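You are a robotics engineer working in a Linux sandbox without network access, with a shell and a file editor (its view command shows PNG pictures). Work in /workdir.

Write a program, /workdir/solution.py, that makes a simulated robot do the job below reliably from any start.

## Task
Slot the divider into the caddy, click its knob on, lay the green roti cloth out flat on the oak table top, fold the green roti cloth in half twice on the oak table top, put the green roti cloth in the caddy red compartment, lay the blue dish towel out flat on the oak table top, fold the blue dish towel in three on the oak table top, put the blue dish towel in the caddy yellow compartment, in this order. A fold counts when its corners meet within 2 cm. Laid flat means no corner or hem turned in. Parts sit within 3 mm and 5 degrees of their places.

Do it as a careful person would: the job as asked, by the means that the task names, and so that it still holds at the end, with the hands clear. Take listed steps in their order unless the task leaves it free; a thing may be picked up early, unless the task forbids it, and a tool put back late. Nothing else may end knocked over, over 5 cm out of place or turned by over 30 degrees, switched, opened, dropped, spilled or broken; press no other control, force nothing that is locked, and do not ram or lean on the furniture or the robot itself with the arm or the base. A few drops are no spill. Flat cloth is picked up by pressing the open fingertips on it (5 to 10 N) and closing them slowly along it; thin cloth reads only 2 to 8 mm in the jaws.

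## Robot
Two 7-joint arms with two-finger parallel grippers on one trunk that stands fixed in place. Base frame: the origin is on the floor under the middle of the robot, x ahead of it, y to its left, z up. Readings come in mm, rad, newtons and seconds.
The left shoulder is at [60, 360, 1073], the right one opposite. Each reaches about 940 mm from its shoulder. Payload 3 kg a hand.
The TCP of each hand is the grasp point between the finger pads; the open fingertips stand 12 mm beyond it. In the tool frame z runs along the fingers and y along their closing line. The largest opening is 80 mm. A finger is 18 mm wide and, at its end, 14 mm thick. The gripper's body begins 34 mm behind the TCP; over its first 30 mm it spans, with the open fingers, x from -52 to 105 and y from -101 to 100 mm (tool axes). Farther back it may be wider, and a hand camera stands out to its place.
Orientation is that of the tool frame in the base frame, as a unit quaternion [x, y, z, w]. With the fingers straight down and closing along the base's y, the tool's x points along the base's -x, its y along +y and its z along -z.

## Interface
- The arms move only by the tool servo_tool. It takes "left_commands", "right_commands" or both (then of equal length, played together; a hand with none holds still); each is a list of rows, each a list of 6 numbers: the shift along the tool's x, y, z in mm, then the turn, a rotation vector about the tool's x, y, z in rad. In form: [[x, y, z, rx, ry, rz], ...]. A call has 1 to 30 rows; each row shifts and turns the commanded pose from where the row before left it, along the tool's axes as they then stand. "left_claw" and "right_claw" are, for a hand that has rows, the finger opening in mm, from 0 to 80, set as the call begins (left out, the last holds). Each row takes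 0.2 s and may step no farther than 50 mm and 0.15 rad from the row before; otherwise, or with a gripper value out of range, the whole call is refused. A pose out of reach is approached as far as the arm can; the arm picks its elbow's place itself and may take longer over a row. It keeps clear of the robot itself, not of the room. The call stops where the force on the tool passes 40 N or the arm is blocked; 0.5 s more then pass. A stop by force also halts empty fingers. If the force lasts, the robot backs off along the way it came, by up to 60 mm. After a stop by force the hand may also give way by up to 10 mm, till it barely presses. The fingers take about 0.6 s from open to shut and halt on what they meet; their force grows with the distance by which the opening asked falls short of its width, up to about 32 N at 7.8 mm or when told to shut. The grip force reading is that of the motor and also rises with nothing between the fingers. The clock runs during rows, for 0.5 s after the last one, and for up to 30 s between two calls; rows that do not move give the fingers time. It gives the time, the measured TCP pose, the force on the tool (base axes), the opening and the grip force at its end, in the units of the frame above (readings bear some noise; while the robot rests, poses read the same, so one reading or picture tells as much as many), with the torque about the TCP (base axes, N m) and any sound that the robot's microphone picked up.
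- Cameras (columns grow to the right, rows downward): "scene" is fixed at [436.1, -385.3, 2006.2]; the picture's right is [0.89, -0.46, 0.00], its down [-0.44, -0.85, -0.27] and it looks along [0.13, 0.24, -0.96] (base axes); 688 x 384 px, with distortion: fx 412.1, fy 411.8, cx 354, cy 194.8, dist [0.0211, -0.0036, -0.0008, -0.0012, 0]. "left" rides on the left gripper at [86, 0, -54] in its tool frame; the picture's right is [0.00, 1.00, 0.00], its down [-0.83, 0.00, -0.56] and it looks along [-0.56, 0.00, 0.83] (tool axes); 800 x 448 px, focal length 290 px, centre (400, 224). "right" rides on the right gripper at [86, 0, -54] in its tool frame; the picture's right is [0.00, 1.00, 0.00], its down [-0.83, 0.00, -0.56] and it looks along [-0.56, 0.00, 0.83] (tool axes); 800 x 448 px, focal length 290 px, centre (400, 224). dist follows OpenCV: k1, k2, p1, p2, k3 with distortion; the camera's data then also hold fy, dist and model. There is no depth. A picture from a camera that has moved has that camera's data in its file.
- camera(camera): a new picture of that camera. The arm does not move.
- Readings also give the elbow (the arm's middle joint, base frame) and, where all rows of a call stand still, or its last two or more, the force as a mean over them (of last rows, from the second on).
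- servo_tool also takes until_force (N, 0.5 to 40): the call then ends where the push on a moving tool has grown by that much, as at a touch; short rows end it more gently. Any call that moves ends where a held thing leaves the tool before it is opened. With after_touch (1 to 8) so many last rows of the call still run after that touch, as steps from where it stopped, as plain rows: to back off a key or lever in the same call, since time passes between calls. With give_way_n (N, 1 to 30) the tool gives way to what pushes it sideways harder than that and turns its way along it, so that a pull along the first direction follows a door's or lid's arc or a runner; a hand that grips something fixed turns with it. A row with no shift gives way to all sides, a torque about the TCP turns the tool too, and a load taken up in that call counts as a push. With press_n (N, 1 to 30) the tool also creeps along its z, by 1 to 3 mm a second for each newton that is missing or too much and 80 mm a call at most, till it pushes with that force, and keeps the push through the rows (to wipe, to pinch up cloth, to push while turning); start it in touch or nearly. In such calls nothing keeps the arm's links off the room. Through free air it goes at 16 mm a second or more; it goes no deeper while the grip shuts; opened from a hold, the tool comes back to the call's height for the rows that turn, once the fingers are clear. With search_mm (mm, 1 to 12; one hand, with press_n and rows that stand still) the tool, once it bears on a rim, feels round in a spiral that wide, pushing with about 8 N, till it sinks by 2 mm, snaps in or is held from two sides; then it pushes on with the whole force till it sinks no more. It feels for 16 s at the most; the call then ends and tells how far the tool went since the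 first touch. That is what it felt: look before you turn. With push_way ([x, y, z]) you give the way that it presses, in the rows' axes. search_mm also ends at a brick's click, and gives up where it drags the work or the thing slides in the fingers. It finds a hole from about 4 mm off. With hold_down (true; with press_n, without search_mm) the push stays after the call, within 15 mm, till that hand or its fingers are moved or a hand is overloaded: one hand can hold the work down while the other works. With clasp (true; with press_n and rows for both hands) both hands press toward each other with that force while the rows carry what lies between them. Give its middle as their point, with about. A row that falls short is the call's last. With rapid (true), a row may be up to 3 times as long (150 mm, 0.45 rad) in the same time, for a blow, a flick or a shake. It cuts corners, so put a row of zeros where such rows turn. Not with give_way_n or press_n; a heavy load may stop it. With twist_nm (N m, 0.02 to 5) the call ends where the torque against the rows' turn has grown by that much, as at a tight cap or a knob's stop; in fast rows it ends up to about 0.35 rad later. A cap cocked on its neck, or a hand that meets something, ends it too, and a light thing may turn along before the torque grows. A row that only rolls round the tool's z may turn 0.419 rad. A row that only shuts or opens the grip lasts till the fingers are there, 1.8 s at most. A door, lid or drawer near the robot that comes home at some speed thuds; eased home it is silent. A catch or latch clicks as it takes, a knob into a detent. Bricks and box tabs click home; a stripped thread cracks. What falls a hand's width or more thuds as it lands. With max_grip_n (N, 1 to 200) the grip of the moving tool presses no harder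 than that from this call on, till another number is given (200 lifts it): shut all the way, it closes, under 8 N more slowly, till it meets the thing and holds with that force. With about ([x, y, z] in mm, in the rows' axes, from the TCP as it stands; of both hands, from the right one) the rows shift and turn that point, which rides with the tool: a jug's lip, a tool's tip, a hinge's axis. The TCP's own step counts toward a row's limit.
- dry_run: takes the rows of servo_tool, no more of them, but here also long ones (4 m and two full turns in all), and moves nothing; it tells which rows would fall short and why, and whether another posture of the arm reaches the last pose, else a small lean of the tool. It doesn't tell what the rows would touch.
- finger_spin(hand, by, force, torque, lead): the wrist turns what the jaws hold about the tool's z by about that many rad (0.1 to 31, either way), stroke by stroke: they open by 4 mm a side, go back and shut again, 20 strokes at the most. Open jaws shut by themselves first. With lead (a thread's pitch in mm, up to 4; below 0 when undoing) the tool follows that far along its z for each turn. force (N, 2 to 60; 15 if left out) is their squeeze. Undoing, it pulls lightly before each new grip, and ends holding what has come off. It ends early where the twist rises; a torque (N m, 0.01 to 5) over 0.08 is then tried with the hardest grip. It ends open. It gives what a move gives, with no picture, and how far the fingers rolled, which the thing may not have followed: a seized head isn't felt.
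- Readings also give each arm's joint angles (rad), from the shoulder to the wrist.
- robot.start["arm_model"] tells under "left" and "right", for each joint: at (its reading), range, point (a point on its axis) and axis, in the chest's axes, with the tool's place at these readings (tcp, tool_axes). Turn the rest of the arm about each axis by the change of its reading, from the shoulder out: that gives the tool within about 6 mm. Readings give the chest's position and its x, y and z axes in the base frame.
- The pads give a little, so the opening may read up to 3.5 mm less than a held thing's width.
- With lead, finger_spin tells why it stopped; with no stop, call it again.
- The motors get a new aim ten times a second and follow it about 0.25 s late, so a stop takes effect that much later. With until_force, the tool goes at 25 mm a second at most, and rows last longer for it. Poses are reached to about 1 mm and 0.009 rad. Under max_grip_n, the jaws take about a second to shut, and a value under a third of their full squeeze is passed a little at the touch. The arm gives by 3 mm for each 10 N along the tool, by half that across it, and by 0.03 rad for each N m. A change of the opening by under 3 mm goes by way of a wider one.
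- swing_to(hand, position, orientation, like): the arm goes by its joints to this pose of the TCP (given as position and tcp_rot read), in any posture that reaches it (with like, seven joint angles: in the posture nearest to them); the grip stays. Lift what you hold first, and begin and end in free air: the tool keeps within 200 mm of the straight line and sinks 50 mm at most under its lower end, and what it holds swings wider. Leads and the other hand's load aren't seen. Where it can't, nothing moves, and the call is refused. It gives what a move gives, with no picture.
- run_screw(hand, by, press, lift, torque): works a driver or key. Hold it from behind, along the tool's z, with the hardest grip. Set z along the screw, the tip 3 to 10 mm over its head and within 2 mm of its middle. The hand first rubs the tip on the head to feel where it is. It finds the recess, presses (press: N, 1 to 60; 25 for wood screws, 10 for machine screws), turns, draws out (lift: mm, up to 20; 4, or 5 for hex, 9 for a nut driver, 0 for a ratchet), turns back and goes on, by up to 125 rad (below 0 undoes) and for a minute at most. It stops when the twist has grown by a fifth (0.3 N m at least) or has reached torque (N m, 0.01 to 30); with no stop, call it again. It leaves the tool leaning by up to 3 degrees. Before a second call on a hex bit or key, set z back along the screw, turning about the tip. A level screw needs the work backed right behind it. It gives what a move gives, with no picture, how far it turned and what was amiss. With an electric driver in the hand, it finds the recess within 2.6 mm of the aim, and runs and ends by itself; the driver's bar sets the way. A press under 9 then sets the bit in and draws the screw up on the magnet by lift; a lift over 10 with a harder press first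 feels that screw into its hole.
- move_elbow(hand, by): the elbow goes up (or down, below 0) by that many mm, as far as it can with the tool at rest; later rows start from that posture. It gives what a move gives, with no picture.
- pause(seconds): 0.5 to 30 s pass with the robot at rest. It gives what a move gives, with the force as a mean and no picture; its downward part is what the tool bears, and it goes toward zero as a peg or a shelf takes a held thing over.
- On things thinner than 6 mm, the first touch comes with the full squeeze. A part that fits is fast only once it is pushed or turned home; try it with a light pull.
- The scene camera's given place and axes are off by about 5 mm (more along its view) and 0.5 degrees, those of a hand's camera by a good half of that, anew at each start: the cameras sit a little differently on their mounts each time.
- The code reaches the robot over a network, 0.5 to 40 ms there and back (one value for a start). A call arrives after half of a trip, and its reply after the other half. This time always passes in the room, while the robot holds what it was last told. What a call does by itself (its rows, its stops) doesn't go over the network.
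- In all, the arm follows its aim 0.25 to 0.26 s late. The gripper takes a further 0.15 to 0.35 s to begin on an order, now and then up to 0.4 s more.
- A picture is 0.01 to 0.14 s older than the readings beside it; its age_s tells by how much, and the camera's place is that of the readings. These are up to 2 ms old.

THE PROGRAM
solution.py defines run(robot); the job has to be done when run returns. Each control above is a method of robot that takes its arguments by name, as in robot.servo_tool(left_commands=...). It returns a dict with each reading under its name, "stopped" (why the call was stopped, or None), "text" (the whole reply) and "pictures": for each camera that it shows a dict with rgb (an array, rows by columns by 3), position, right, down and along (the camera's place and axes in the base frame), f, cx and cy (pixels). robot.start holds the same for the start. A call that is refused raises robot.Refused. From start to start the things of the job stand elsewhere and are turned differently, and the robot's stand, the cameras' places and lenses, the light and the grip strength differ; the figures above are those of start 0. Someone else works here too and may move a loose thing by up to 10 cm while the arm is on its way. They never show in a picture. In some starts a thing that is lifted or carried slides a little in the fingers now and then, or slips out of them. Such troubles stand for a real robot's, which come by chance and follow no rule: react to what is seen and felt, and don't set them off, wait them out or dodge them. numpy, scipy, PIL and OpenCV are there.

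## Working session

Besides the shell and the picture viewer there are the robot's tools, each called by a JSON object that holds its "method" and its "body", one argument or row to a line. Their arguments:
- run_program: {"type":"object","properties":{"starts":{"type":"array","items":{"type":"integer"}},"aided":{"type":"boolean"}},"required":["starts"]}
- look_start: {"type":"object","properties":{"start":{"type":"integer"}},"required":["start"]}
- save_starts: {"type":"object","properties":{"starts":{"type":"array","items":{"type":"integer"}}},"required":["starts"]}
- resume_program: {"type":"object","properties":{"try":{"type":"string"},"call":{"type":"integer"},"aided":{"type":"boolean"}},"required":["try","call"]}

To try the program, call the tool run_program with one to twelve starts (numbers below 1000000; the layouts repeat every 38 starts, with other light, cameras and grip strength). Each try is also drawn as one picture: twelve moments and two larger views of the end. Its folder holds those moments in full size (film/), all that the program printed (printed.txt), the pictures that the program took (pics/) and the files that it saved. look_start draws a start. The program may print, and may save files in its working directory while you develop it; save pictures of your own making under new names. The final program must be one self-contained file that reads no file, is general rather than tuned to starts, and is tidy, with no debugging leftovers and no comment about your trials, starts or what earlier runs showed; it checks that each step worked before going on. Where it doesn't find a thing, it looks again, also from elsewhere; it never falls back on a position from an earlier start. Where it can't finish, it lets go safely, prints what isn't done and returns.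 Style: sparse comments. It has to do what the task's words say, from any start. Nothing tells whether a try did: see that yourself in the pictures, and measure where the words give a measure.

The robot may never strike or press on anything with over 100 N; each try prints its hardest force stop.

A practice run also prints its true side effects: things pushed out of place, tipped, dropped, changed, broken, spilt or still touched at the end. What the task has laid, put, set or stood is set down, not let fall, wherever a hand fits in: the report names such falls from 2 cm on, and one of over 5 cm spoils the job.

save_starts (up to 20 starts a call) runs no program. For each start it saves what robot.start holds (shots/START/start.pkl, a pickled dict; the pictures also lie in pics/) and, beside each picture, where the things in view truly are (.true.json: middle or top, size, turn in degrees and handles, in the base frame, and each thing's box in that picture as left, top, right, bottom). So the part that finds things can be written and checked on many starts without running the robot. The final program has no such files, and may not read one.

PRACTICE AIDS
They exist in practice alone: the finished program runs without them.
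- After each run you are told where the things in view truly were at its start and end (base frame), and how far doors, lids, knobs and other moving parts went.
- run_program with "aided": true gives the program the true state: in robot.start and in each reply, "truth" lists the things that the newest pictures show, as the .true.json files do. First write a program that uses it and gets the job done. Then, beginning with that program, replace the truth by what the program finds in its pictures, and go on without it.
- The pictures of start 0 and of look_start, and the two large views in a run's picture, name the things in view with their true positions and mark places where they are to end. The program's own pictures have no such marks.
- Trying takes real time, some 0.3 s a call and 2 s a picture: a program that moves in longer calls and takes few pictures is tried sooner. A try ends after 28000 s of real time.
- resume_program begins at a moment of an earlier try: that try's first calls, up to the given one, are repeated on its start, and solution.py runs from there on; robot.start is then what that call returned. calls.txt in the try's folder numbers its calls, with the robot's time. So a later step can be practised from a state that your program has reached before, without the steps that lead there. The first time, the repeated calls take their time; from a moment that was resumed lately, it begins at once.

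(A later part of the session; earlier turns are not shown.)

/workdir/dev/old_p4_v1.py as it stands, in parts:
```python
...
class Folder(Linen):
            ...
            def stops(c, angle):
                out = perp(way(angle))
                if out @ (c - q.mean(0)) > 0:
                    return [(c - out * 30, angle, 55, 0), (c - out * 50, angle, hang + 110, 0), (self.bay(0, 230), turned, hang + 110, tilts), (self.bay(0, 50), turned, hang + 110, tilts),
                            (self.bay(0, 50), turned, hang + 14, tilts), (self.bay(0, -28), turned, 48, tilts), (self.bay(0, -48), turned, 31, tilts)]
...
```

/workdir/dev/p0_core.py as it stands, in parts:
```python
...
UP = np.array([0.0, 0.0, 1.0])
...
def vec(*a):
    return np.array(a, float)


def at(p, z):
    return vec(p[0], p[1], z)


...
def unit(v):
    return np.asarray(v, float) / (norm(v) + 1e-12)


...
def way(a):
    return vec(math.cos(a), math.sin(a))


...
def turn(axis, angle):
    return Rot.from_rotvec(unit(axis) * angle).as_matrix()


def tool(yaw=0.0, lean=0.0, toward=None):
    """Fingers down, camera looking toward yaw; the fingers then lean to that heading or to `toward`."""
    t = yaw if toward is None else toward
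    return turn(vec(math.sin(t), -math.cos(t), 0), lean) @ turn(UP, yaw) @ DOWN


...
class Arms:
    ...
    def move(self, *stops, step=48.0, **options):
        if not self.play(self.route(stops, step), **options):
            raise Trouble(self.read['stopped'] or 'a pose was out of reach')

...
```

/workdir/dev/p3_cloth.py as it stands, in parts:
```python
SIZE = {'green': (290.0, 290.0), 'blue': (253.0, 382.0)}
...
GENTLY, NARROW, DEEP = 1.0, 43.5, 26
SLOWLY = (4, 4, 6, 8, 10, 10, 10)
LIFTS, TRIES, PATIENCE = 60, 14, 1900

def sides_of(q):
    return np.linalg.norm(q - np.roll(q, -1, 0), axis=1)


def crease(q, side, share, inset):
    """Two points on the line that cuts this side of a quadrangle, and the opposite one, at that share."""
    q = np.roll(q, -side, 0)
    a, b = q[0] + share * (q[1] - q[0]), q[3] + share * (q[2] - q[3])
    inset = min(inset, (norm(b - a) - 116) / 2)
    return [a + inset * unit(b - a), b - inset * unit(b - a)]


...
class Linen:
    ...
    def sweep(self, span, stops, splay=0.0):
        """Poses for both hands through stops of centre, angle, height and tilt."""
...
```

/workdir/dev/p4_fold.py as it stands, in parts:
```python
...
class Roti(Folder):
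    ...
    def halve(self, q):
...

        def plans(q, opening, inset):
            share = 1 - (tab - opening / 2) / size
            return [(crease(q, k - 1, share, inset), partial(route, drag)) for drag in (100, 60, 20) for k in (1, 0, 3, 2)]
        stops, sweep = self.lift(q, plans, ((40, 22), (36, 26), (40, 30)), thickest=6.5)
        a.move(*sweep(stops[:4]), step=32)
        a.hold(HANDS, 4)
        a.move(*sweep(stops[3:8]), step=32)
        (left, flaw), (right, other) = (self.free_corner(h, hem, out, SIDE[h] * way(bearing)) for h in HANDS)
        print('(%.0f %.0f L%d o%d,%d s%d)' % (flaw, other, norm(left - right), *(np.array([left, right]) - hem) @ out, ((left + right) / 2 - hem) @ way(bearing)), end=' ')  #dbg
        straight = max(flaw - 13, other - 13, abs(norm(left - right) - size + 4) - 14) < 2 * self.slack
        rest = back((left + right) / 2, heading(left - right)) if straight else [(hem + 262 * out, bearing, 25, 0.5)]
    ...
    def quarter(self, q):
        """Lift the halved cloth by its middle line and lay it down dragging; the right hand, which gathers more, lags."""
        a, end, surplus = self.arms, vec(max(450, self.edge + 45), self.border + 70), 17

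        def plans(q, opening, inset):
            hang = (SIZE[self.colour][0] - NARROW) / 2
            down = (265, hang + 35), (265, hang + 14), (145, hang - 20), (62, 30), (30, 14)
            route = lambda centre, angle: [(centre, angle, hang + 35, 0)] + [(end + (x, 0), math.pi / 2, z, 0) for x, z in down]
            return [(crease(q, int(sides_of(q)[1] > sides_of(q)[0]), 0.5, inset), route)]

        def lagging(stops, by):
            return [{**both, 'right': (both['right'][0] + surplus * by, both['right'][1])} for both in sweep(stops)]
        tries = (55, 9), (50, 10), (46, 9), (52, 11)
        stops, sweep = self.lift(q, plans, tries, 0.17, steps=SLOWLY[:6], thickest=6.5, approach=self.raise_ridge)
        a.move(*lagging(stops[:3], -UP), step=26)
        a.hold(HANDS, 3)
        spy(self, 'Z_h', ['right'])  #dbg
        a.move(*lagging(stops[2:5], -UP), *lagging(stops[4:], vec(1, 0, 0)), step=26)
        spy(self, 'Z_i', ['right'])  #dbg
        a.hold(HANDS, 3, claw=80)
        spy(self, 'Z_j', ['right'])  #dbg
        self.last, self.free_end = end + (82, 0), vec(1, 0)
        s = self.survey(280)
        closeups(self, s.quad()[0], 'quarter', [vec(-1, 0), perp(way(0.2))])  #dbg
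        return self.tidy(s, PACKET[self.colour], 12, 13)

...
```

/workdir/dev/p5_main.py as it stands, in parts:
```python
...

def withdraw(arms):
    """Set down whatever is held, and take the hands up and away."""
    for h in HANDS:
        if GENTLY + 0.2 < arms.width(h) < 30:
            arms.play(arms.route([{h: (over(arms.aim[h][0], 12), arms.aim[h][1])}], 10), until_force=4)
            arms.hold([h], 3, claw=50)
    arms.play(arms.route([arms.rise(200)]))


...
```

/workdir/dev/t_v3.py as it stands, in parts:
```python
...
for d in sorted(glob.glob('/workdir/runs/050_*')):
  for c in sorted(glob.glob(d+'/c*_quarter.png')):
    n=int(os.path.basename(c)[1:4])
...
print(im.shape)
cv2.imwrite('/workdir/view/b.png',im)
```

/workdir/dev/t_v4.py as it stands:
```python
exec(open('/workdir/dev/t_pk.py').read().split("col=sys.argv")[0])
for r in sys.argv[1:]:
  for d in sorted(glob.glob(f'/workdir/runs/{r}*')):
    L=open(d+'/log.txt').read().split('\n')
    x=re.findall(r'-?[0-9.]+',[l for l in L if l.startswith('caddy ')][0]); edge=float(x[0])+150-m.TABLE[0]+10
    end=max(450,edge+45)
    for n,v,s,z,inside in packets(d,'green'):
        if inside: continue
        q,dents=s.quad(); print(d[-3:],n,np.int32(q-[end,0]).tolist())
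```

```bash
cd /workdir; cat > dev/t_v5.py <<'E'
import glob,cv2,numpy as np,sys,os
rows=[]
for d in sorted(glob.glob('/workdir/runs/051_*')):
  for c in sorted(glob.glob(d+'/c*_quarter.png')):
    n=int(os.path.basename(c)[1:4]); g=lambda k:cv2.imread(glob.glob(d+'/[pjc]%03d_*'%(n+k))[0])
    H=240; r=lambda im:cv2.resize(im,(int(im.shape[1]*H/im.shape[0]),H))
    im=np.hstack([r(g(-7)[20:200,300:500]),r(g(-6)[20:200,320:480]),r(g(-4)[0:180,40:180]),r(g(-3)[0:340,280:520]),r(g(-2)[0:260,220:620]),r(g(-1)[0:260,220:620]),r(g(0)[0:200,270:530])])
    im=(255*(im/255.)**0.75).astype(np.uint8)
    cv2.putText(im,'%s/%d'%(d[-3:],n),(2,235),0,0.5,(0,255,255),1); rows.append(im)
im=np.vstack(rows); print(im.shape)
cv2.imwrite('/workdir/view/b.png',im)
E
python dev/t_v5.py; python dev/t_pk.py green 051_; python dev/t_v4.py 051_; for s in 341 335 348; do echo == $s; grep -v "^look" runs/051_start$s/log.txt | head -24 | cut -c1-170; done
```

```text
(1920, 1884, 3)
333 39 [[14, -14], [161, -25], [168, 129], [15, 133]]
335 44 [[19, -14], [177, -14], [164, 140], [14, 136]]
341 43 [[15, -13], [162, -8], [162, 135], [12, 133]]
343 44 [[19, -66], [167, -50], [154, 97], [5, 81]]
344 55 [[16, -64], [180, -52], [166, 94], [14, 86]]
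346 47 [[24, -2], [189, -15], [187, 146], [35, 137]]
347 45 [[11, -7], [179, -20], [169, 151], [22, 139]]
348 41 [[11, -43], [168, -73], [182, 88], [35, 107]]
== 341
find caddy 100.0 [480.4, -327.4, 737.3]
caddy [480.8, -328.1, 730.0] -1.6 97.5 [1.8, 2.3, -1.8, -0.3, -0.2, -0.2] [-1.0, -3.0, 6.7, -0.2, 0.1, -0.2]
sighted (100, [680.7, 68.0, 742.5])
sighted (94, [709.8, -230.6, 760.5])
close [7086.7, -2308.4, 7605.2] 86.1
   mine near [708.7, -230.8, 760.5] 82.5
close [7087.2, -2299.9, 7605.2] 72.5
   mine near [708.7, -230.0, 760.5] 82.4
gripped t 18.0 [] ('l', [498.8, 439.2, 978.5], [0.3, -0.4, -0.8], 80.1, array([-0.506, -0.18 ,  0.33 ,  2.527,  0.086,  0.785, -1.143])) ('r', [708.9, -230.3, 776.0], [-0
lifted t 19.1 [] ('l', [498.8, 439.1, 978.6], [0.1, -0.7, 0.0], 80.1, array([-0.506, -0.18 ,  0.33 ,  2.527,  0.086,  0.785, -1.143])) ('r', [708.4, -230.9, 804.0], [0.7,
refit [4807.6, -3284.8, 7300.2] -1.9 67.4
in hand [-9.1, -0.0, 173.0] moved [-6.0, -0.0, 18.2] [0.0, -2.0, 0.0] 57.4
   mine held [482.5, -320.3, 821.4] 0.1
dipped t 30.4 [] ('l', [483.6, 11.9, 925.1], [0.6, -0.5, 0.5], 80.1, array([ 0.   ,  0.192,  0.648,  2.365,  1.031,  0.449, -1.859])) ('r', [479.0, -319.3, 814.6], [-0.1,
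level t 34.4 [] ('l', [483.6, 12.0, 925.2], [0.7, 0.9, -0.2], 80.1, array([ 0.   ,  0.192,  0.648,  2.365,  1.031,  0.449, -1.859])) ('r', [480.3, -319.8, 806.3], [-0.8, 
refit [4806.3, -3286.8, 7300.2] -2.0 75.8
in hand [-12.3, -0.0, 155.2] moved [-3.3, 0.0, -17.8] [0.0, -0.5, -0.0] 90.3
   mine held [481.5, -319.8, 790.8] -0.0
ends [-13.2, -12.7]
ended t 36.6 ["stopped in row 7 (right hand): the force on the tool changed by as much as was asked; the commanded pose now lies on the row's line, as far along as the to
down t 36.6 ["stopped in row 7 (right hand): the force on the tool changed by as much as was asked; the commanded pose now lies on the row's line, as far along as the too
refit [4807.9, -3281.5, 7300.2] -1.2 81.1
sits [0.0, 0.0, -5.2] 0.6 81.8
   mine seated [480.8, -320.1, 760.0] -0.2
== 335
find caddy 100.0 [531.7, -328.7, 727.5]
caddy [530.2, -328.0, 730.0] -0.2 96.6 [1.4, -1.2, -1.0, -0.2, 0.2, -0.0] [0.1, -0.4, -3.0, 0.0, 0.1, 0.1]
sighted (100, [718.0, 79.3, 742.5])
sighted (91, [873.9, -154.1, 760.5])
close [8734.2, -1551.3, 7605.4] 88.5
   mine near [873.4, -155.1, 760.5] 119.2
close [8732.7, -1551.4, 7605.4] 88.4
   mine near [873.3, -155.1, 760.5] 119.1
gripped t 20.6 [] ('l', [500.7, 440.8, 978.7], [0.3, 1.5, 0.2], 79.9, array([-0.599, -0.18 ,  0.417,  2.519,  0.108,  0.789, -1.162])) ('r', [874.3, -154.8, 780.0], [0.3,
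lifted t 21.7 [] ('l', [500.9, 440.8, 978.6], [0.1, 0.6, 0.2], 79.9, array([-0.599, -0.18 ,  0.417,  2.519,  0.108,  0.789, -1.162])) ('r', [864.2, -153.8, 803.4], [0.4, 
refit [5305.7, -3282.8, 7300.4] -0.6 63.1
in hand [-47.7, 0.0, 154.8] moved [-7.5, 0.0, -35.6] [0.0, -2.2, 0.0] 63.1
   mine held [532.4, -319.3, 827.2] 0.2
dipped t 34.8 [] ('l', [531.2, 9.9, 920.2], [-0.2, -0.6, -0.6], 79.9, array([-0.199,  0.36 ,  0.803,  2.255,  0.759,  0.4  , -1.716])) ('r', [527.1, -320.4, 814.9], [2.7,
level t 38.7 [] ('l', [531.0, 9.8, 920.4], [-0.6, 0.6, 0.0], 79.9, array([-0.199,  0.36 ,  0.803,  2.255,  0.759,  0.4  , -1.716])) ('r', [528.0, -320.8, 805.6], [-0.2, -
refit [5299.8, -3286.7, 7300.4] -1.0 66.0
in hand [-48.4, 0.0, 155.0] moved [-0.7, 0.0, 0.1] [-0.0, -0.6, -0.0] 88.6
   mine held [529.6, -320.8, 789.4] 0.0
ends [-14.3, -14.3]
ended t 41.0 ["stopped in row 7 (right hand): the force on the tool changed by as much as was asked; the commanded pose now lies on the row's line, as far along as the to
down t 41.0 ["stopped in row 7 (right hand): the force on the tool changed by as much as was asked; the commanded pose now lies on the row's line, as far along as the too
refit [5301.6, -3283.7, 7300.4] -0.4 74.2
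sits [0.0, 0.0, 6.4] 0.5 68.8
   mine seated [530.2, -320.0, 761.2] -0.0
== 348
find caddy 100.0 [532.8, -374.8, 724.7]
caddy [530.1, -377.9, 730.0] 0.6 98.0 [-1.3, 2.0, 3.2, 0.1, -0.1, -0.2] [-2.2, -1.0, -5.7, -0.0, -0.1, 0.1]
sighted (100, [575.5, -91.5, 742.5])
sighted (93, [795.0, -189.3, 760.5])
close [7955.8, -1908.9, 7605.0] 86.3
   mine near [795.6, -190.9, 760.5] 109.0
close [7942.2, -1861.3, 7605.0] 81.7
   mine near [794.2, -186.1, 760.5] 108.9
gripped t 19.9 [] ('l', [500.3, 439.3, 979.4], [-0.3, 0.8, -0.1], 79.9, array([-0.515, -0.178,  0.339,  2.52 ,  0.08 ,  0.791, -1.14 ])) ('r', [794.4, -186.4, 775.1], [0.
lifted t 21.0 [] ('l', [500.3, 439.3, 979.3], [0.2, 0.5, -0.3], 79.9, array([-0.515, -0.178,  0.339,  2.52 ,  0.08 ,  0.791, -1.14 ])) ('r', [793.6, -186.6, 803.1], [-0.8
refit [5300.9, -3783.7, 7300.0] -0.1 66.4
in hand [35.7, 0.0, 162.5] moved [39.1, 0.0, 16.6] [0.0, 0.1, 0.0] 93.8
   mine held [526.4, -369.2, 822.3] 0.3
dipped t 34.9 [] ('l', [529.8, -38.6, 920.8], [0.6, 0.1, 0.0], 79.9, array([-0.061,  0.417,  0.749,  2.18 ,  0.684,  0.356, -1.588])) ('r', [532.1, -369.2, 813.5], [0.1, 
level t 38.9 [] ('l', [529.8, -38.5, 920.9], [-0.5, -0.3, -0.1], 79.9, array([-0.061,  0.417,  0.749,  2.18 ,  0.684,  0.356, -1.588])) ('r', [533.7, -369.0, 805.6], [0.3
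refit [5301.8, -3781.5, 7300.0] 0.5 70.5
in hand [32.2, 0.0, 147.6] moved [-3.4, 0.0, -14.9] [-0.0, -6.2, -0.0] 88.1
   mine held [530.4, -369.0, 790.9] -0.2
ends [-13.5, -12.1]
ended t 41.1 ["stopped in row 7 (right hand): the force on the tool changed by as much as was asked; the commanded pose now lies on the row's line, as far along as the to
down t 41.1 ["stopped in row 7 (right hand): the force on the tool changed by as much as was asked; the commanded pose now lies on the row's line, as far along as the too
refit [5301.5, -3779.4, 7300.0] 0.1 75.4
sits [0.0, 0.0, -1.7] -0.9 76.7
   mine seated [530.0, -369.9, 760.3] 0.1
```

View /workdir/view/b.png

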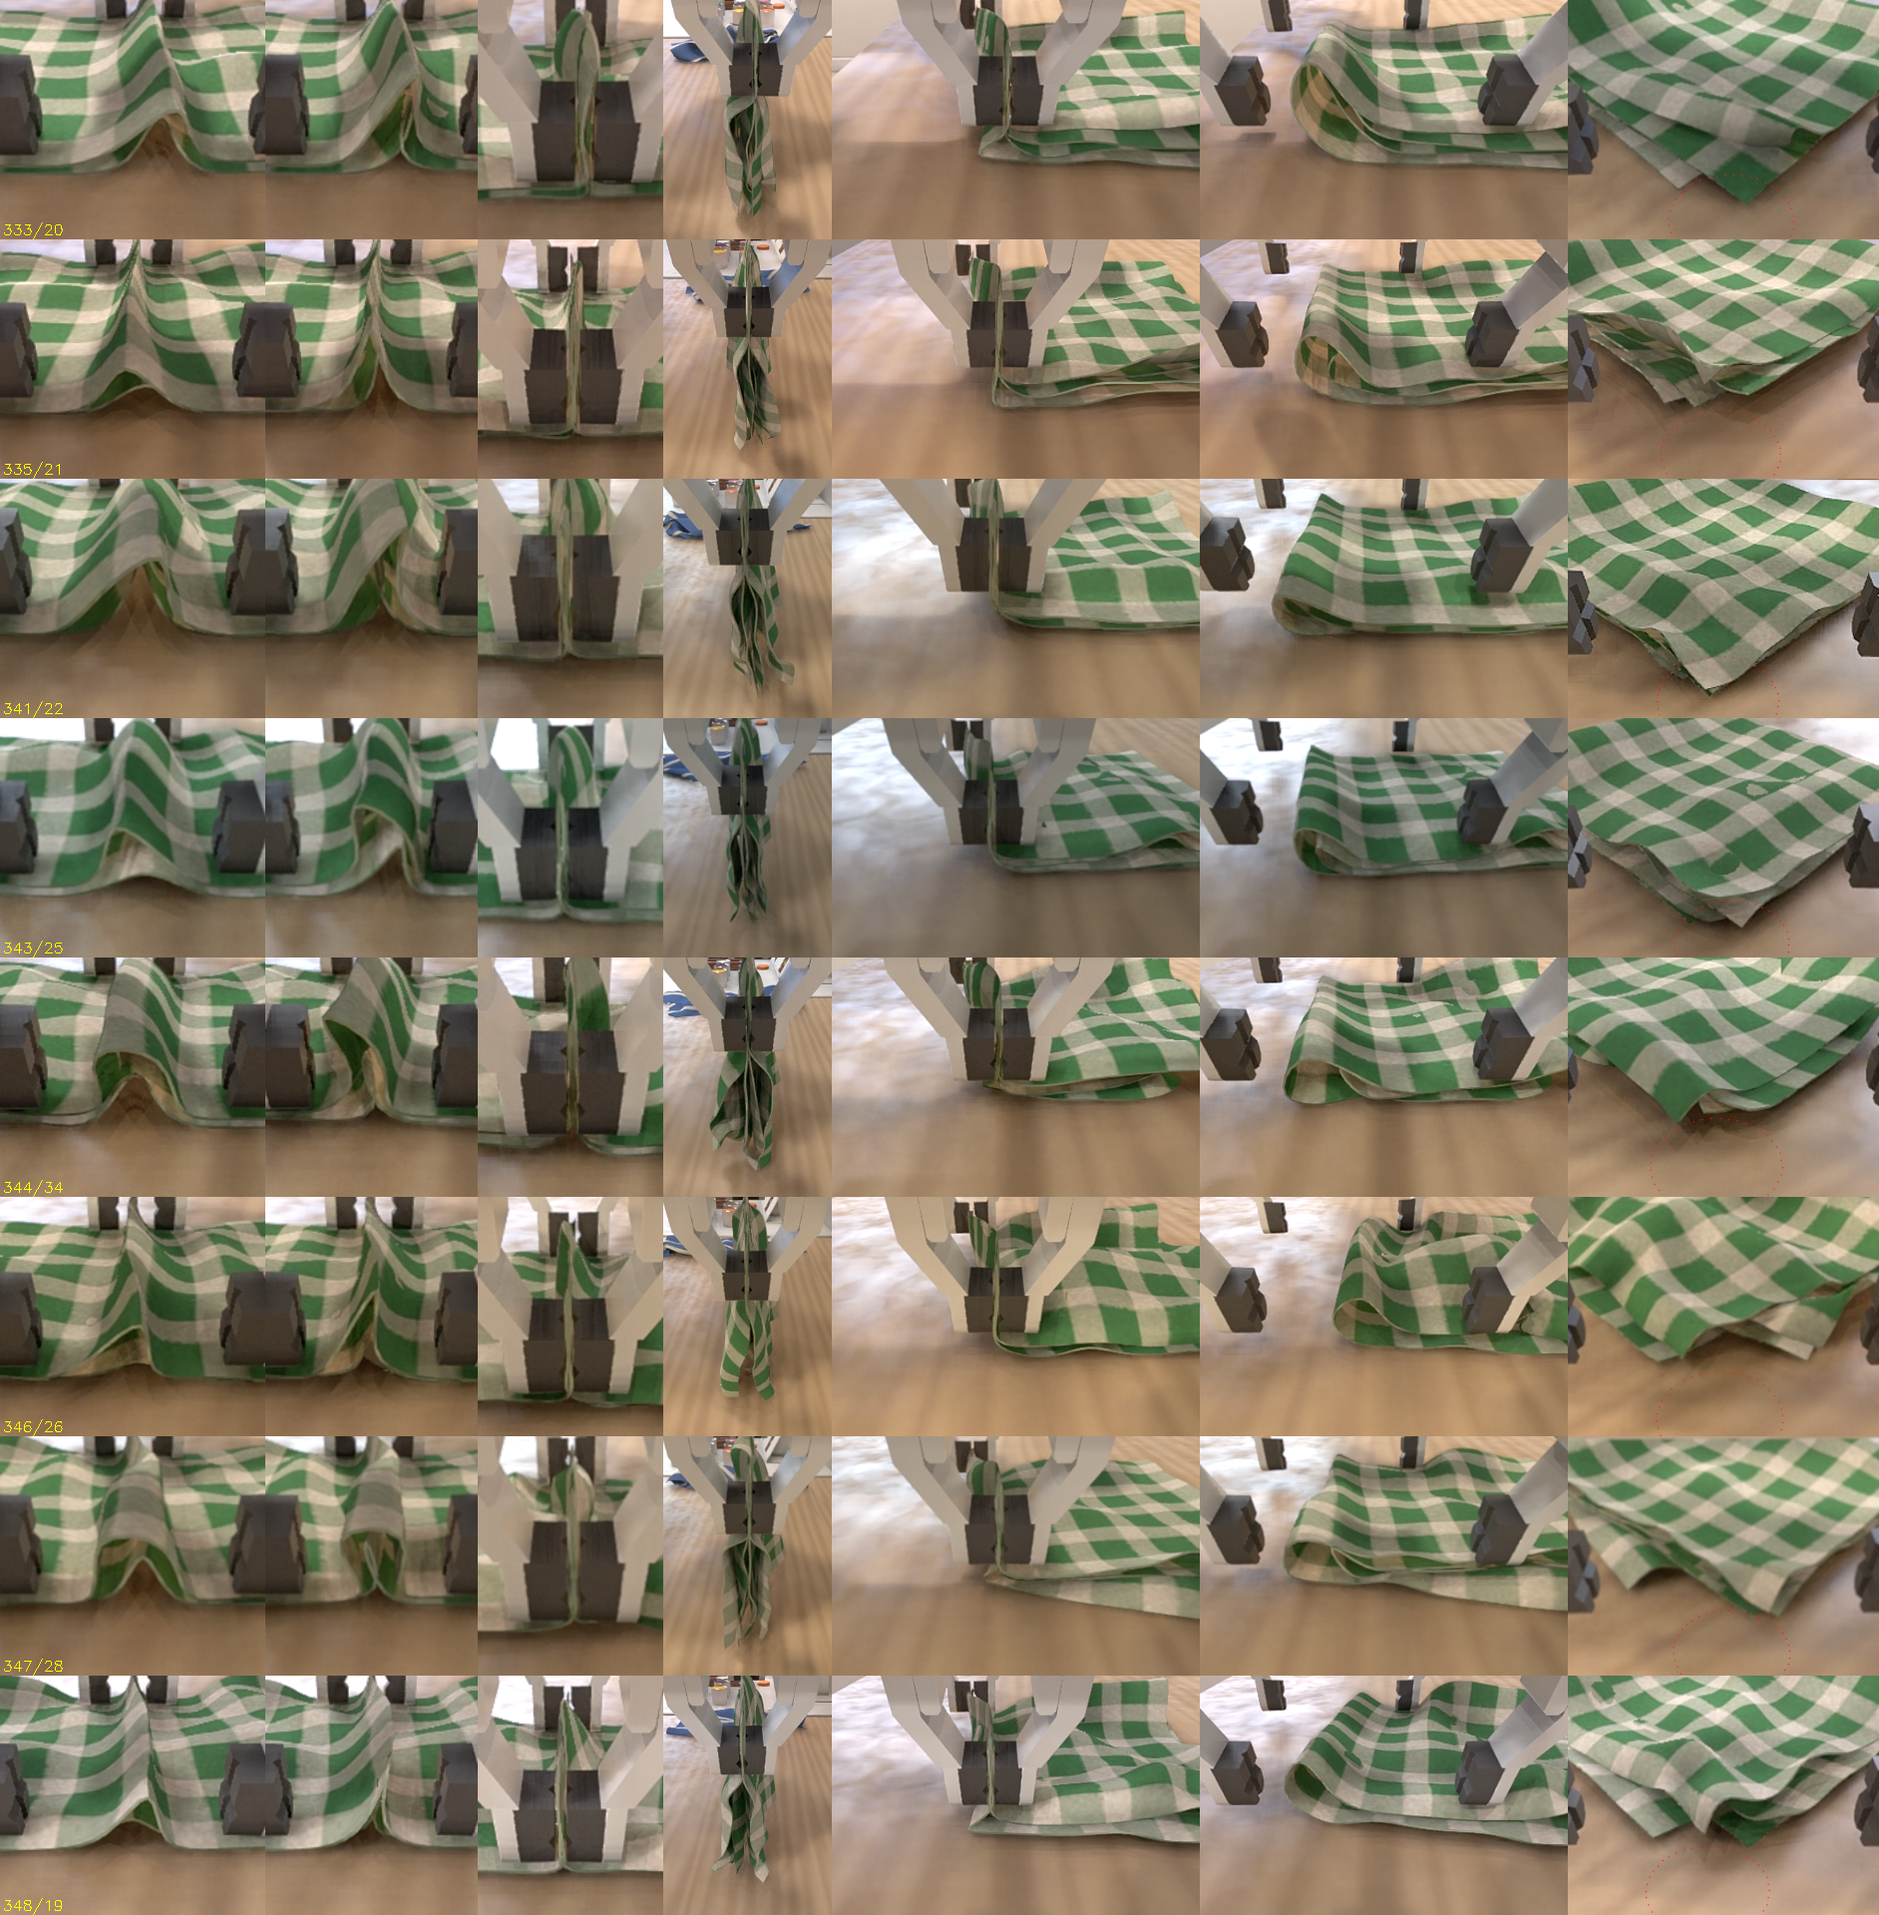

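View /workdir/view/a.png

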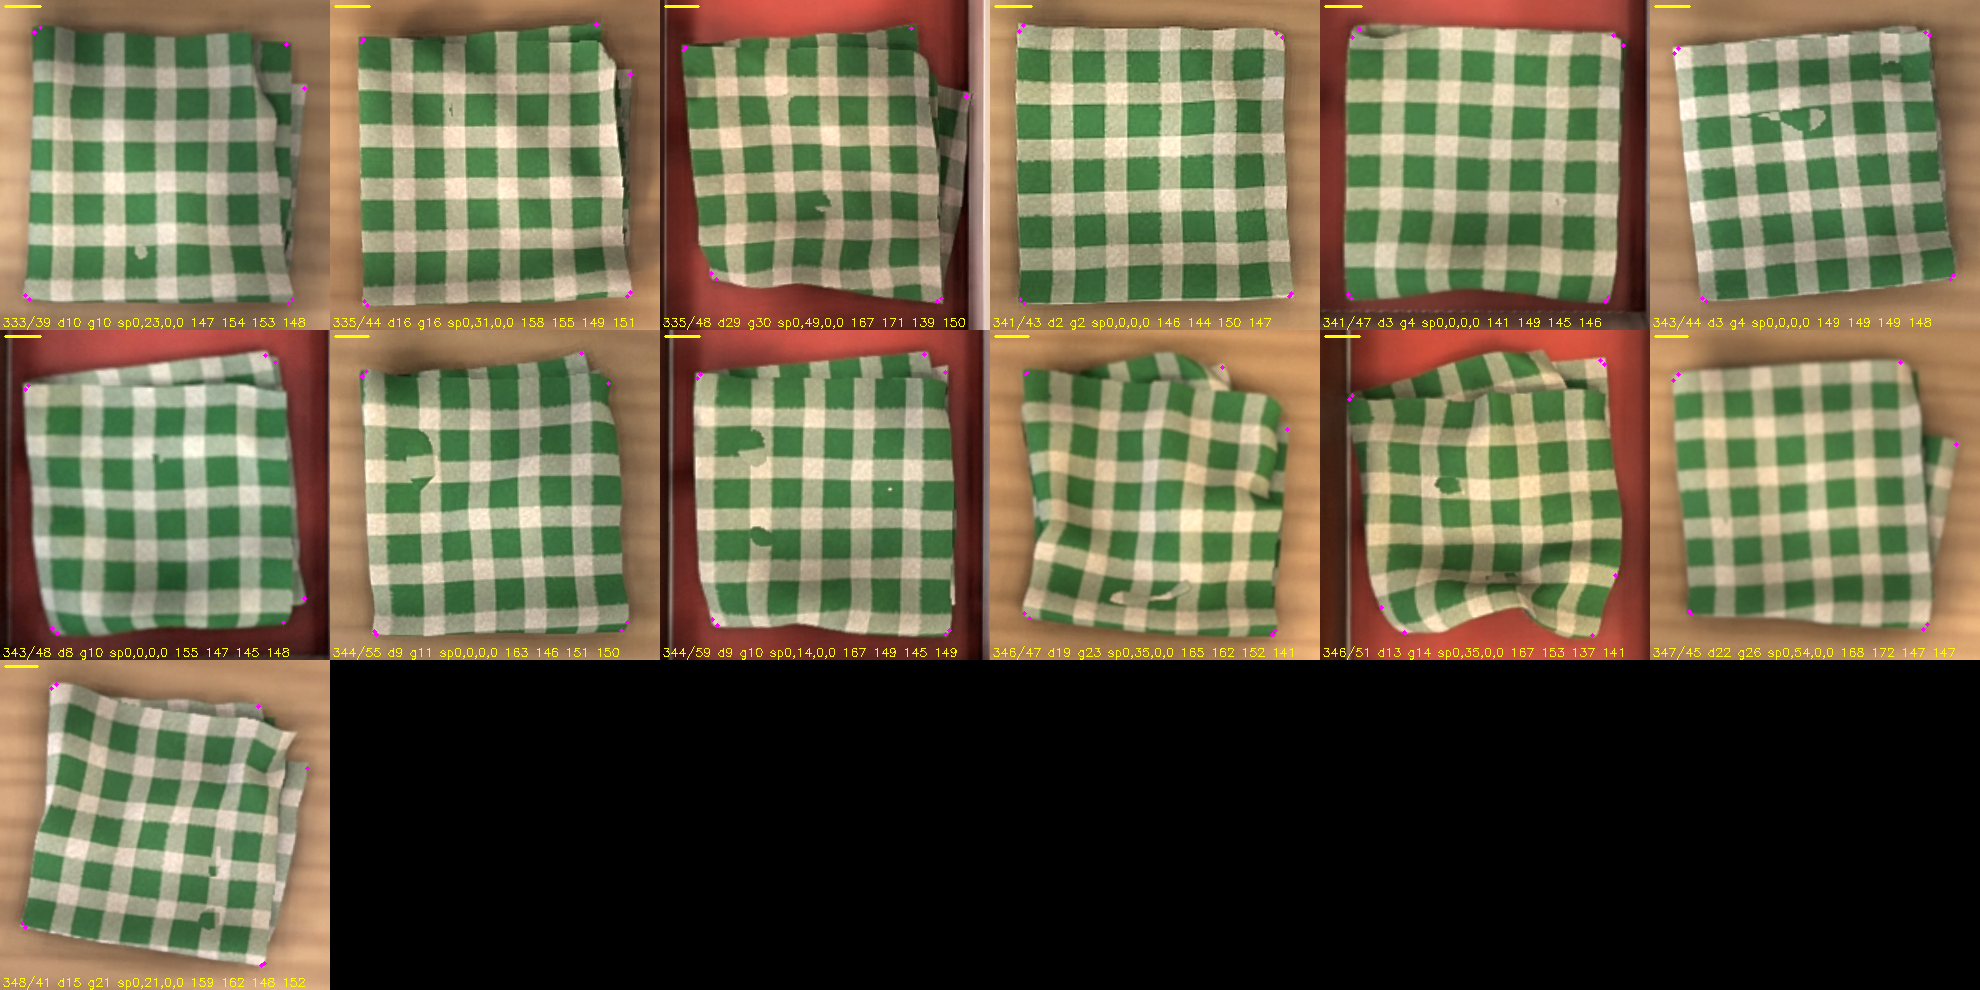

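```bash
cd /workdir; for s in 341 335 348; do echo == $s; grep -v "^look" runs/051_start$s/log.txt | sed -n 25,60p | grep -v "^refit\|mine" | cut -c1-60 | tr '\n' ';' | cut -c1-1100; echo; done; sed -n 296,324p dev/p2_rigid.py
cp dev/p4_fold.py dev/old_p4_v051.py; python - <<'E'
def sub(f, pairs):
    s=open(f).read()
    for a,b in pairs:
        assert s.count(a)==1,(f,a,s.count(a))
        s=s.replace(a,b)
    open(f,'w').write(s)
sub('dev/p3_cloth.py',[("60, 14, 1900","60, 14, 1330")])
sub('dev/p4_fold.py',[
('''"""Lift the halved cloth by its middle line and lay it down dragging; the right hand, which gathers more, lags."""''',
 '''"""Lift the halved cloth by its middle line and lay it down dragging, aslant so that the plies rest on each other.
        The right hand has gathered more cloth, and lags by as much."""'''),
("""        def plans(q, opening, inset):
            hang = (SIZE[self.colour][0] - NARROW) / 2
            down = (265, hang + 35), (265, hang + 14), (145, hang - 20), (62, 30), (30, 14)
            route = lambda centre, angle: [(centre, angle, hang + 35, 0)] + [(end + (x, 0), math.pi / 2, z, 0) for x, z in down]
            return [(crease(q, int(sides_of(q)[1] > sides_of(q)[0]), 0.5, inset), route)]

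        def lagging(stops, by):
            return [{**both, 'right': (both['right'][0] + surplus * by, both['right'][1])} for both in sweep(stops)]
        tries = (55, 9), (50, 10), (46, 9), (52, 11)
""","""        def route(slant, centre, angle):
            hang = (SIZE[self.colour][0] - NARROW) / 2
            down = (265, hang + 35, 1), (265, hang + 10, 1), (145, hang - 24, 1), (80, 48, 0.85), (30, 14, 0)
            return [(centre, angle, hang + 35, 0)] + [(end + (x, 0), math.pi / 2, z, t * slant) for x, z, t in down]

        def plans(q, opening, inset):
            ends = crease(q, int(sides_of(q)[1] > sides_of(q)[0]), 0.5, inset)
            return [(ends, partial(route, slant)) for slant in (0.65, 0.4, 0)]

        def lagging(stops, flat=False):
            lag = lambda p, R: (p + surplus * (vec(1, 0, 0) if flat else unit(R[:, 2] * (1, 0, 1))), R)
            return [{**both, 'right': lag(*both['right'])} for both in sweep(stops)]
        tries = (52, 9), (50, 10), (46, 9), (54, 11)
"""),
("a.move(*lagging(stops[:3], -UP), step=26)","a.move(*lagging(stops[:3]), step=26)"),
("a.move(*lagging(stops[2:5], -UP), *lagging(stops[4:], vec(1, 0, 0)), step=26)","a.move(*lagging(stops[2:5]), *lagging(stops[4:], flat=True), step=26)"),
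])
sub('dev/p5_main.py',[
("""    withdraw(arms)
""","""    try:
        withdraw(arms)
    except Trouble as reason:
        print(f'The hands may not be clear ({reason})')
"""),
])
E
cat dev/build.sh; FINAL=1 dev/build.sh p0_core.py p1_solid.py p1_sheet.py p2_rigid.py p3_cloth.py p4_fold.py p5_main.py; timeout 100 python dev/t_mock3.py 2>&1 | tail -6 | cut -c1-300
cat > dev/t_names.py <<'E'
import ast,builtins,re,dis,types
src=open('/workdir/solution.py').read(); code=compile(src,'s','exec'); ns={}; exec(code,ns)
def walk(c):
    for i in dis.get_instructions(c):
        if i.opname=='LOAD_GLOBAL' and i.argval not in ns and not hasattr(builtins,i.argval): print('undefined',i.argval,c.co_name)
    loaded={i.argval for i in dis.get_instructions(c) if i.opname.startswith('LOAD') and isinstance(i.argval,str)}|{x for i in dis.get_instructions(c) if 'LOAD_FAST' in i.opname and isinstance(i.argval,tuple) for x in i.argval}
    for v in c.co_varnames:
        if v not in loaded and v not in c.co_cellvars and v not in ('_','self'): print('unused local',v,c.co_name)
    for k in c.co_consts:
        if isinstance(k,types.CodeType): walk(k)
walk(code)
for n in set(re.findall(r'def (\w+)',src))|{k for k in ns if not k.startswith('__')}|set(re.findall(r'self\.(\w+)',src)):
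    if len(re.findall(r'\b'+n+r'\b',src))<2: print('once',n)
print([l.strip() for l in src.split('\n') if 'print(' in l or 'dbg' in l or 'truth' in l or 'open(' in l or 'peek' in l], len(src.split('\n')))
E
python dev/t_names.py
```

```text
== 341
close [6789.7, 703.8, 7425.2] 83.3;close [6789.7, 703.8, 7425.2] 0.0;sighted (93, [596.0, 75.6, 742.5]);close [5943.2, 759.9, 7425.2] 84.1;close [5939.3, 760.4, 7425.2] 82.7;gripped t 59.6 [] ('l', [498.7, 440.5, 984.3], [0.5, 0.5, 0.;lifted t 60.8 [] ('l', [498.8, 440.5, 984.2], [-0.5, 0.6, -0;in hand [-7.1, 0.0, 103.4] moved [-16.1, 0.0, 5.6] [-0.0, 15;ended t 67.6 ['heard: snap', "stopped in row 5 (right hand):;push t 67.6 ['heard: snap', "stopped in row 5 (right hand): ;sits [0.0, 0.0, -6.6] 1.6 100.0;rock [2.7, 0.0];rock [7.9, 0.0];pinch t 92.1 [] ('l', [416.7, 219.7, 743.7], [1.0, -0.4, 2.7;widths 42 [2.0];laid t 102.7 [] ('l', [468.5, 321.4, 747.0], [-0.1, 0.3, -0.;ended t 115.6 ["stopped in row 2 (left hand): the force on t;rock [6.5, 0.0];pinch t 122.9 [] ('l', [718.0, 160.9, 745.2], [-1.7, -0.4, 8;widths 42 [4.0];laid t 133.0 [] ('l', [829.0, 461.7, 749.6], [0.3, -0.5, -0.;survey green 30441 [158.1, 353.0, 158.1, 353.0] [99.0, 99.0,;rock [4.8, 0.0] [5.4, 0.0];ended t 150.4 ['stops so far: 1, the hardest at 40 N', 'stop;pinch t 152.3 ['stops so far: 1, the hardest at 40 N'] 

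== 335
close [7165.1, 790.0, 7425.4] 85.3;close [7165.1, 790.0, 7425.4] 0.0;sighted (97, [628.8, 64.1, 742.5]);close [6277.1, 640.2, 7425.4] 83.3;close [6278.3, 638.8, 7425.4] 81.8;gripped t 63.7 [] ('l', [500.4, 438.9, 979.1], [0.2, -0.3, 0;lifted t 64.8 [] ('l', [500.4, 438.9, 979.1], [0.3, -0.4, 0.;in hand [-10.4, 0.0, 103.1] moved [-9.0, 0.0, 11.4] [-0.0, 2;ended t 72.8 ['heard: snap', "stopped in row 4 (right hand):;push t 72.8 ['heard: snap', "stopped in row 4 (right hand): ;sits [0.0, 0.0, -4.9] 22.1 86.7;rock [6.5, 0.0];pinch t 94.6 [] ('l', [501.7, 425.0, 744.6], [-0.3, -0.3, 11;widths 42 [1.3];laid t 103.2 [] ('l', [470.2, 324.2, 749.4], [0.4, 0.5, 0.1];ended t 118.6 ["stopped in row 2 (left hand): the force on t;rock [6.0, 0.0];pinch t 122.0 [] ('l', [737.7, 366.0, 745.1], [-0.1, -1.4, 7;widths 42 [4.7];laid t 134.8 [] ('l', [828.2, 463.9, 749.0], [0.4, 0.1, 0.1];survey green 35957 [163.3, 325.2, 163.3, 325.2] [99.0, 99.0,;rock [7.9, 0.0] [5.6, 0.0];pinch t 156.2 [] ('l', [449.1, 329.7, 743.9], [0.0, -2.2, 7.;widths 40 [2.0, 2.0];ended t 162.5 ["stopped in row 4 (right hand): the

== 348
close [5752.6, -912.9, 7425.0] 83.6;close [5752.1, -911.8, 7425.0] 83.1;gripped t 56.3 [] ('l', [497.5, 438.9, 981.6], [-0.4, -0.3, ;sighted (100, [642.2, -61.2, 742.5]);close [6417.4, -612.7, 7425.0] 86.4;close [6410.3, -614.8, 7425.0] 81.8;gripped t 73.5 [] ('l', [497.5, 439.2, 981.6], [0.3, 0.0, 0.;lifted t 75.4 [] ('l', [497.5, 439.2, 981.6], [0.6, -0.4, 0.;in hand [-9.8, 0.0, 96.1] moved [-10.7, 0.0, -1.9] [0.0, 8.6;ended t 82.9 ['heard: snap', "stopped in row 4 (right hand):;push t 82.9 ['heard: snap', "stopped in row 4 (right hand): ;sits [0.0, 0.0, -10.0] 42.3 80.0;rock [5.8, 0.0];pinch t 107.9 [] ('l', [457.2, 250.8, 744.3], [-0.2, 0.4, 3.;widths 42 [2.0];laid t 118.3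 [] ('l', [470.1, 282.5, 749.6], [0.2, -0.3, 0.5;        1.170e-01, -1.370e+00])) ('r', [479.9, -420.5, 959.8;ended t 134.9 ["stopped in row 2 (left hand): the force on t;rock [5.7, 0.0];pinch t 137.9 [] ('l', [777.7, 257.6, 749.3], [1.6, -0.7, 8.;widths 42 [4.0];laid t 152.9 [] ('l', [828.0, 413.5, 752.2], [-2.1, 0.5, 8.1;survey green 27837 [134.9, 378.7, 134.9, 378.7] [99.0, 99.0,;ended t 167.4 ["stopped in ro

        a = self.arms
        taken = self.take('left', KNOB, pose)
        if taken:
            p, R = taken[1]
            spots = [p + at(r * way(t), 0) for r in (100, 140, 180) for t in np.arange(2.6, 4.4, 0.2)]
            spot = min(spots, key=lambda q: max(a.radius('right', q), 740) + norm(q - p) / 9 - 30 * min(8, self.room(q + np.vstack([HAND @ R.T, cuboid(vec(60, 60, 5))]))))
            a.move({'left': (at(spot, TOP + 135), R)}, {'left': (spot + 20 * UP, R)}, step=30)
        self.let_go('left', 50, taken)

    def click_knob(self):
        a, pose, self.knob = self.arms, self.knob, None
        for _ in range(6):
            pose = pose or self.search(KNOB)
            if a.radius('right', pose[0]) > max(830, a.radius('left', pose[0])):
                self.fetch_knob(pose)
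                pose = None
                continue
            taken = self.take('right', KNOB, pose)
            clicked = False
            if taken:
                pose, hand = taken
                local = carried(inverse(hand), (pose[0], turn(UP, wrap(yaw_of(hand[1]), math.pi))))
                clicked = self.push_on((local[0] * vec(1, 0, 1), local[1]))
            self.let_go('right', 50, taken and not clicked)
            if taken and self.sits(KNOB, ON_PEG) or clicked:
                return
            print('AGAIN', end=' ')  #dbg
            pose = None
        raise Trouble('it would not click on')
#!/bin/bash
# usage: [FINAL=1] build.sh part...
cd /workdir/dev
if [ -n "$FINAL" ]; then cat "$@" | grep -v '#dbg$' > ../solution.py; else cat "$@" > ../solution.py; fi
python -m py_compile ../solution.py && wc -l ../solution.py
1596 ../solution.py
0 green 14 [680. -50.] ok  [0. 0.] | 0 blue 0 [680. -50.] ok  [0. 0.] | 
29 green 14 [780.   0.] ok  [0. 0.] | 29 blue 0 [780.   0.] ok  [0. 0.] | 
26 green 14 [580. -50.] ok  [0. 0.] | 26 blue 0 [580. -50.] ok  [0. 0.] | 
3 green 14 [730. -50.] ok  [0. 0.] | 3 blue 0 [730. -50.] ok  [0. 0.] | 
4 green 14 [630.   0.] ok  [0. 0.] | 4 blue 0 [630.   0.] ok  [0. 0.] | 
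5 green 14 [630.   0.] ok  [0. 0.] | 5 blue 0 [630.   0.] ok  [0. 0.] | 
unused local view edges
unused local pose edges
unused local warm spot_divider
unused local kind flatten
unused local opening plans
unused local opening plans
["print(f'Starting over with the {self.colour} cloth: {reason}')", "print(f'Not done ({reason}):', '; '.join(STEPS[fitted + sum(cloth.done for cloth in cloths):]))", "print(f'The hands may not be clear ({reason})')"] 1597
```

```bash
cd /workdir; python - <<'E'
import solution as m, numpy as np, math
for t in (0.5,-0.5): print(t,(m.turn(m.at(m.way(math.pi/2),0),t)@m.tool(math.pi/2,0.17))[:,2])
print(m.tool(math.pi/2,0.4,0)[:,2], m.tool(math.pi/2,-0.3,0)[:,2])
E
sed -n 1,58p dev/p0_core.py | grep -A6 "^def turn\|^def tool\|^def perp"; grep -n "def edges" -A12 solution.py; grep -n "warm" solution.py; grep -n "kind" solution.py
```

```text
0.5 [-0.47251451  0.16918235 -0.864932  ]
-0.5 [ 0.47251451  0.16918235 -0.864932  ]
[ 0.38941834  0.         -0.92106099] [-0.29552021  0.         -0.95533649]
def perp(v):
    return vec(-v[1], v[0])


def wrap(a, period=2 * math.pi):
    return (a + period / 2) % period - period / 2

--
def turn(axis, angle):
    return Rot.from_rotvec(unit(axis) * angle).as_matrix()
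311:    def edges(self, view, pose):
312-        for inset, dark in ((0, 3), (WALL, -3)):
313-            for out in (vec(1, 0), vec(0, 1), vec(-1, 0), vec(0, -1)):
314-                middle, half = out * (HALF - inset), perp(out) * (HALF - 14)
315-                yield at(middle - half, RIM), at(middle + half, RIM), at(middle + dark * out, RIM)
316-        for side in (-1, 1):
317-            yield vec(-130, SLOT + 5 * side, FLOOR), vec(130, SLOT + 5 * side, FLOOR), vec(0, SLOT + 8 * side, FLOOR)
318-
319-
320-class Solid:
321-    """A thing made of convex pieces, known by its dark silhouette in one colour channel."""
322-
323-    def __init__(self, channel, pitch, *pieces):
--
326:    def edges(self, view, pose):
327-        image = lambda P: view.project(pose[0] + P @ pose[1].T).astype(np.float32)
328-        for piece in self.pieces:
329-            hull = piece[cv2.convexHull(image(piece), returnPoints=False).ravel()]
330-            others = [cv2.convexHull(image(other)) for other in self.pieces if other is not piece]
331-            for a, b in zip(hull, np.roll(hull, -1, 0)):
332-                if all(cv2.pointPolygonTest(other, image((a + b) / 2).tolist(), True) < -1 for other in others):
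333-                    yield a, b, piece.mean(0)
334-
335-
336-CADDY = Caddy()
337-DIVIDER_ON_OAK, DIVIDER = Solid(1, 4.0, cuboid(BOARD)), Solid(0, 4.0, cuboid(BOARD))
338-KNOB = Solid(0, 2.0, lathe((9, -12.5), (9, 2)), lathe((12, 1.5), (12.8, 3), (12.8, 10.5), (11.5, 12.5)))
402:    warm, red, light = tints(img)
403:    oak = seen & (warm > 0.3) & (warm < 0.85) & (red > 0.1) & (red < 0.42)
406:    oak &= warm > np.percentile(warm[oak], 85) - 0.17
407:    return [a - np.median(a[oak]) for a in (warm, red, light)]
420:    warm, red, _ = against_oak(img, seen)
421:    liners = [patches(morph(seen & m, cv2.MORPH_OPEN, 6)) for m in ((red > 0.45) & (warm - red < 0.05), (warm - red > 0.4) & (red < 0.25))]
444:    warm, red, light = against_oak(img, seen)
457:    warm, red, light = against_oak(img, seen)
458:    black = seen & ((light < -0.35) & (warm < -0.15) | (light < -1.2) & (red < 0.08)) & (warm > -1.0) & (red > -0.36)
461:        around = ndimage.map_coordinates(warm, (cells.mean(0) + ring)[:, ::-1].T, order=0, cval=-1)
471:        warm, red, _ = against_oak(img, seen)
472:        votes = votes + seen * (1.0 * ((abs(warm) < 0.2) & (abs(red) < 0.12)) - ((warm < -0.28) & (warm > -0.9) & (red > -0.4)))
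500:        warm, red, _ = against_oak(self.img, seen)
501:        dyes = {'green': (red < -0.42) & (warm - red > -0.12), 'blue': (warm < -0.85) & (warm - red < -0.35)}
504:        mask = seen & (warm < -0.2) & (gap[colour] < 24) & (gap[colour] <= np.minimum(*gap.values()))
516:        self.ink = blur(red if colour == 'green' else warm, 1.0)
1054:        """Ways to lift the cloth by two points: score, grips, the way into the cloth, its length that way, kind."""
1290:                for _, grips, body, length, kind in options[:5]:
```

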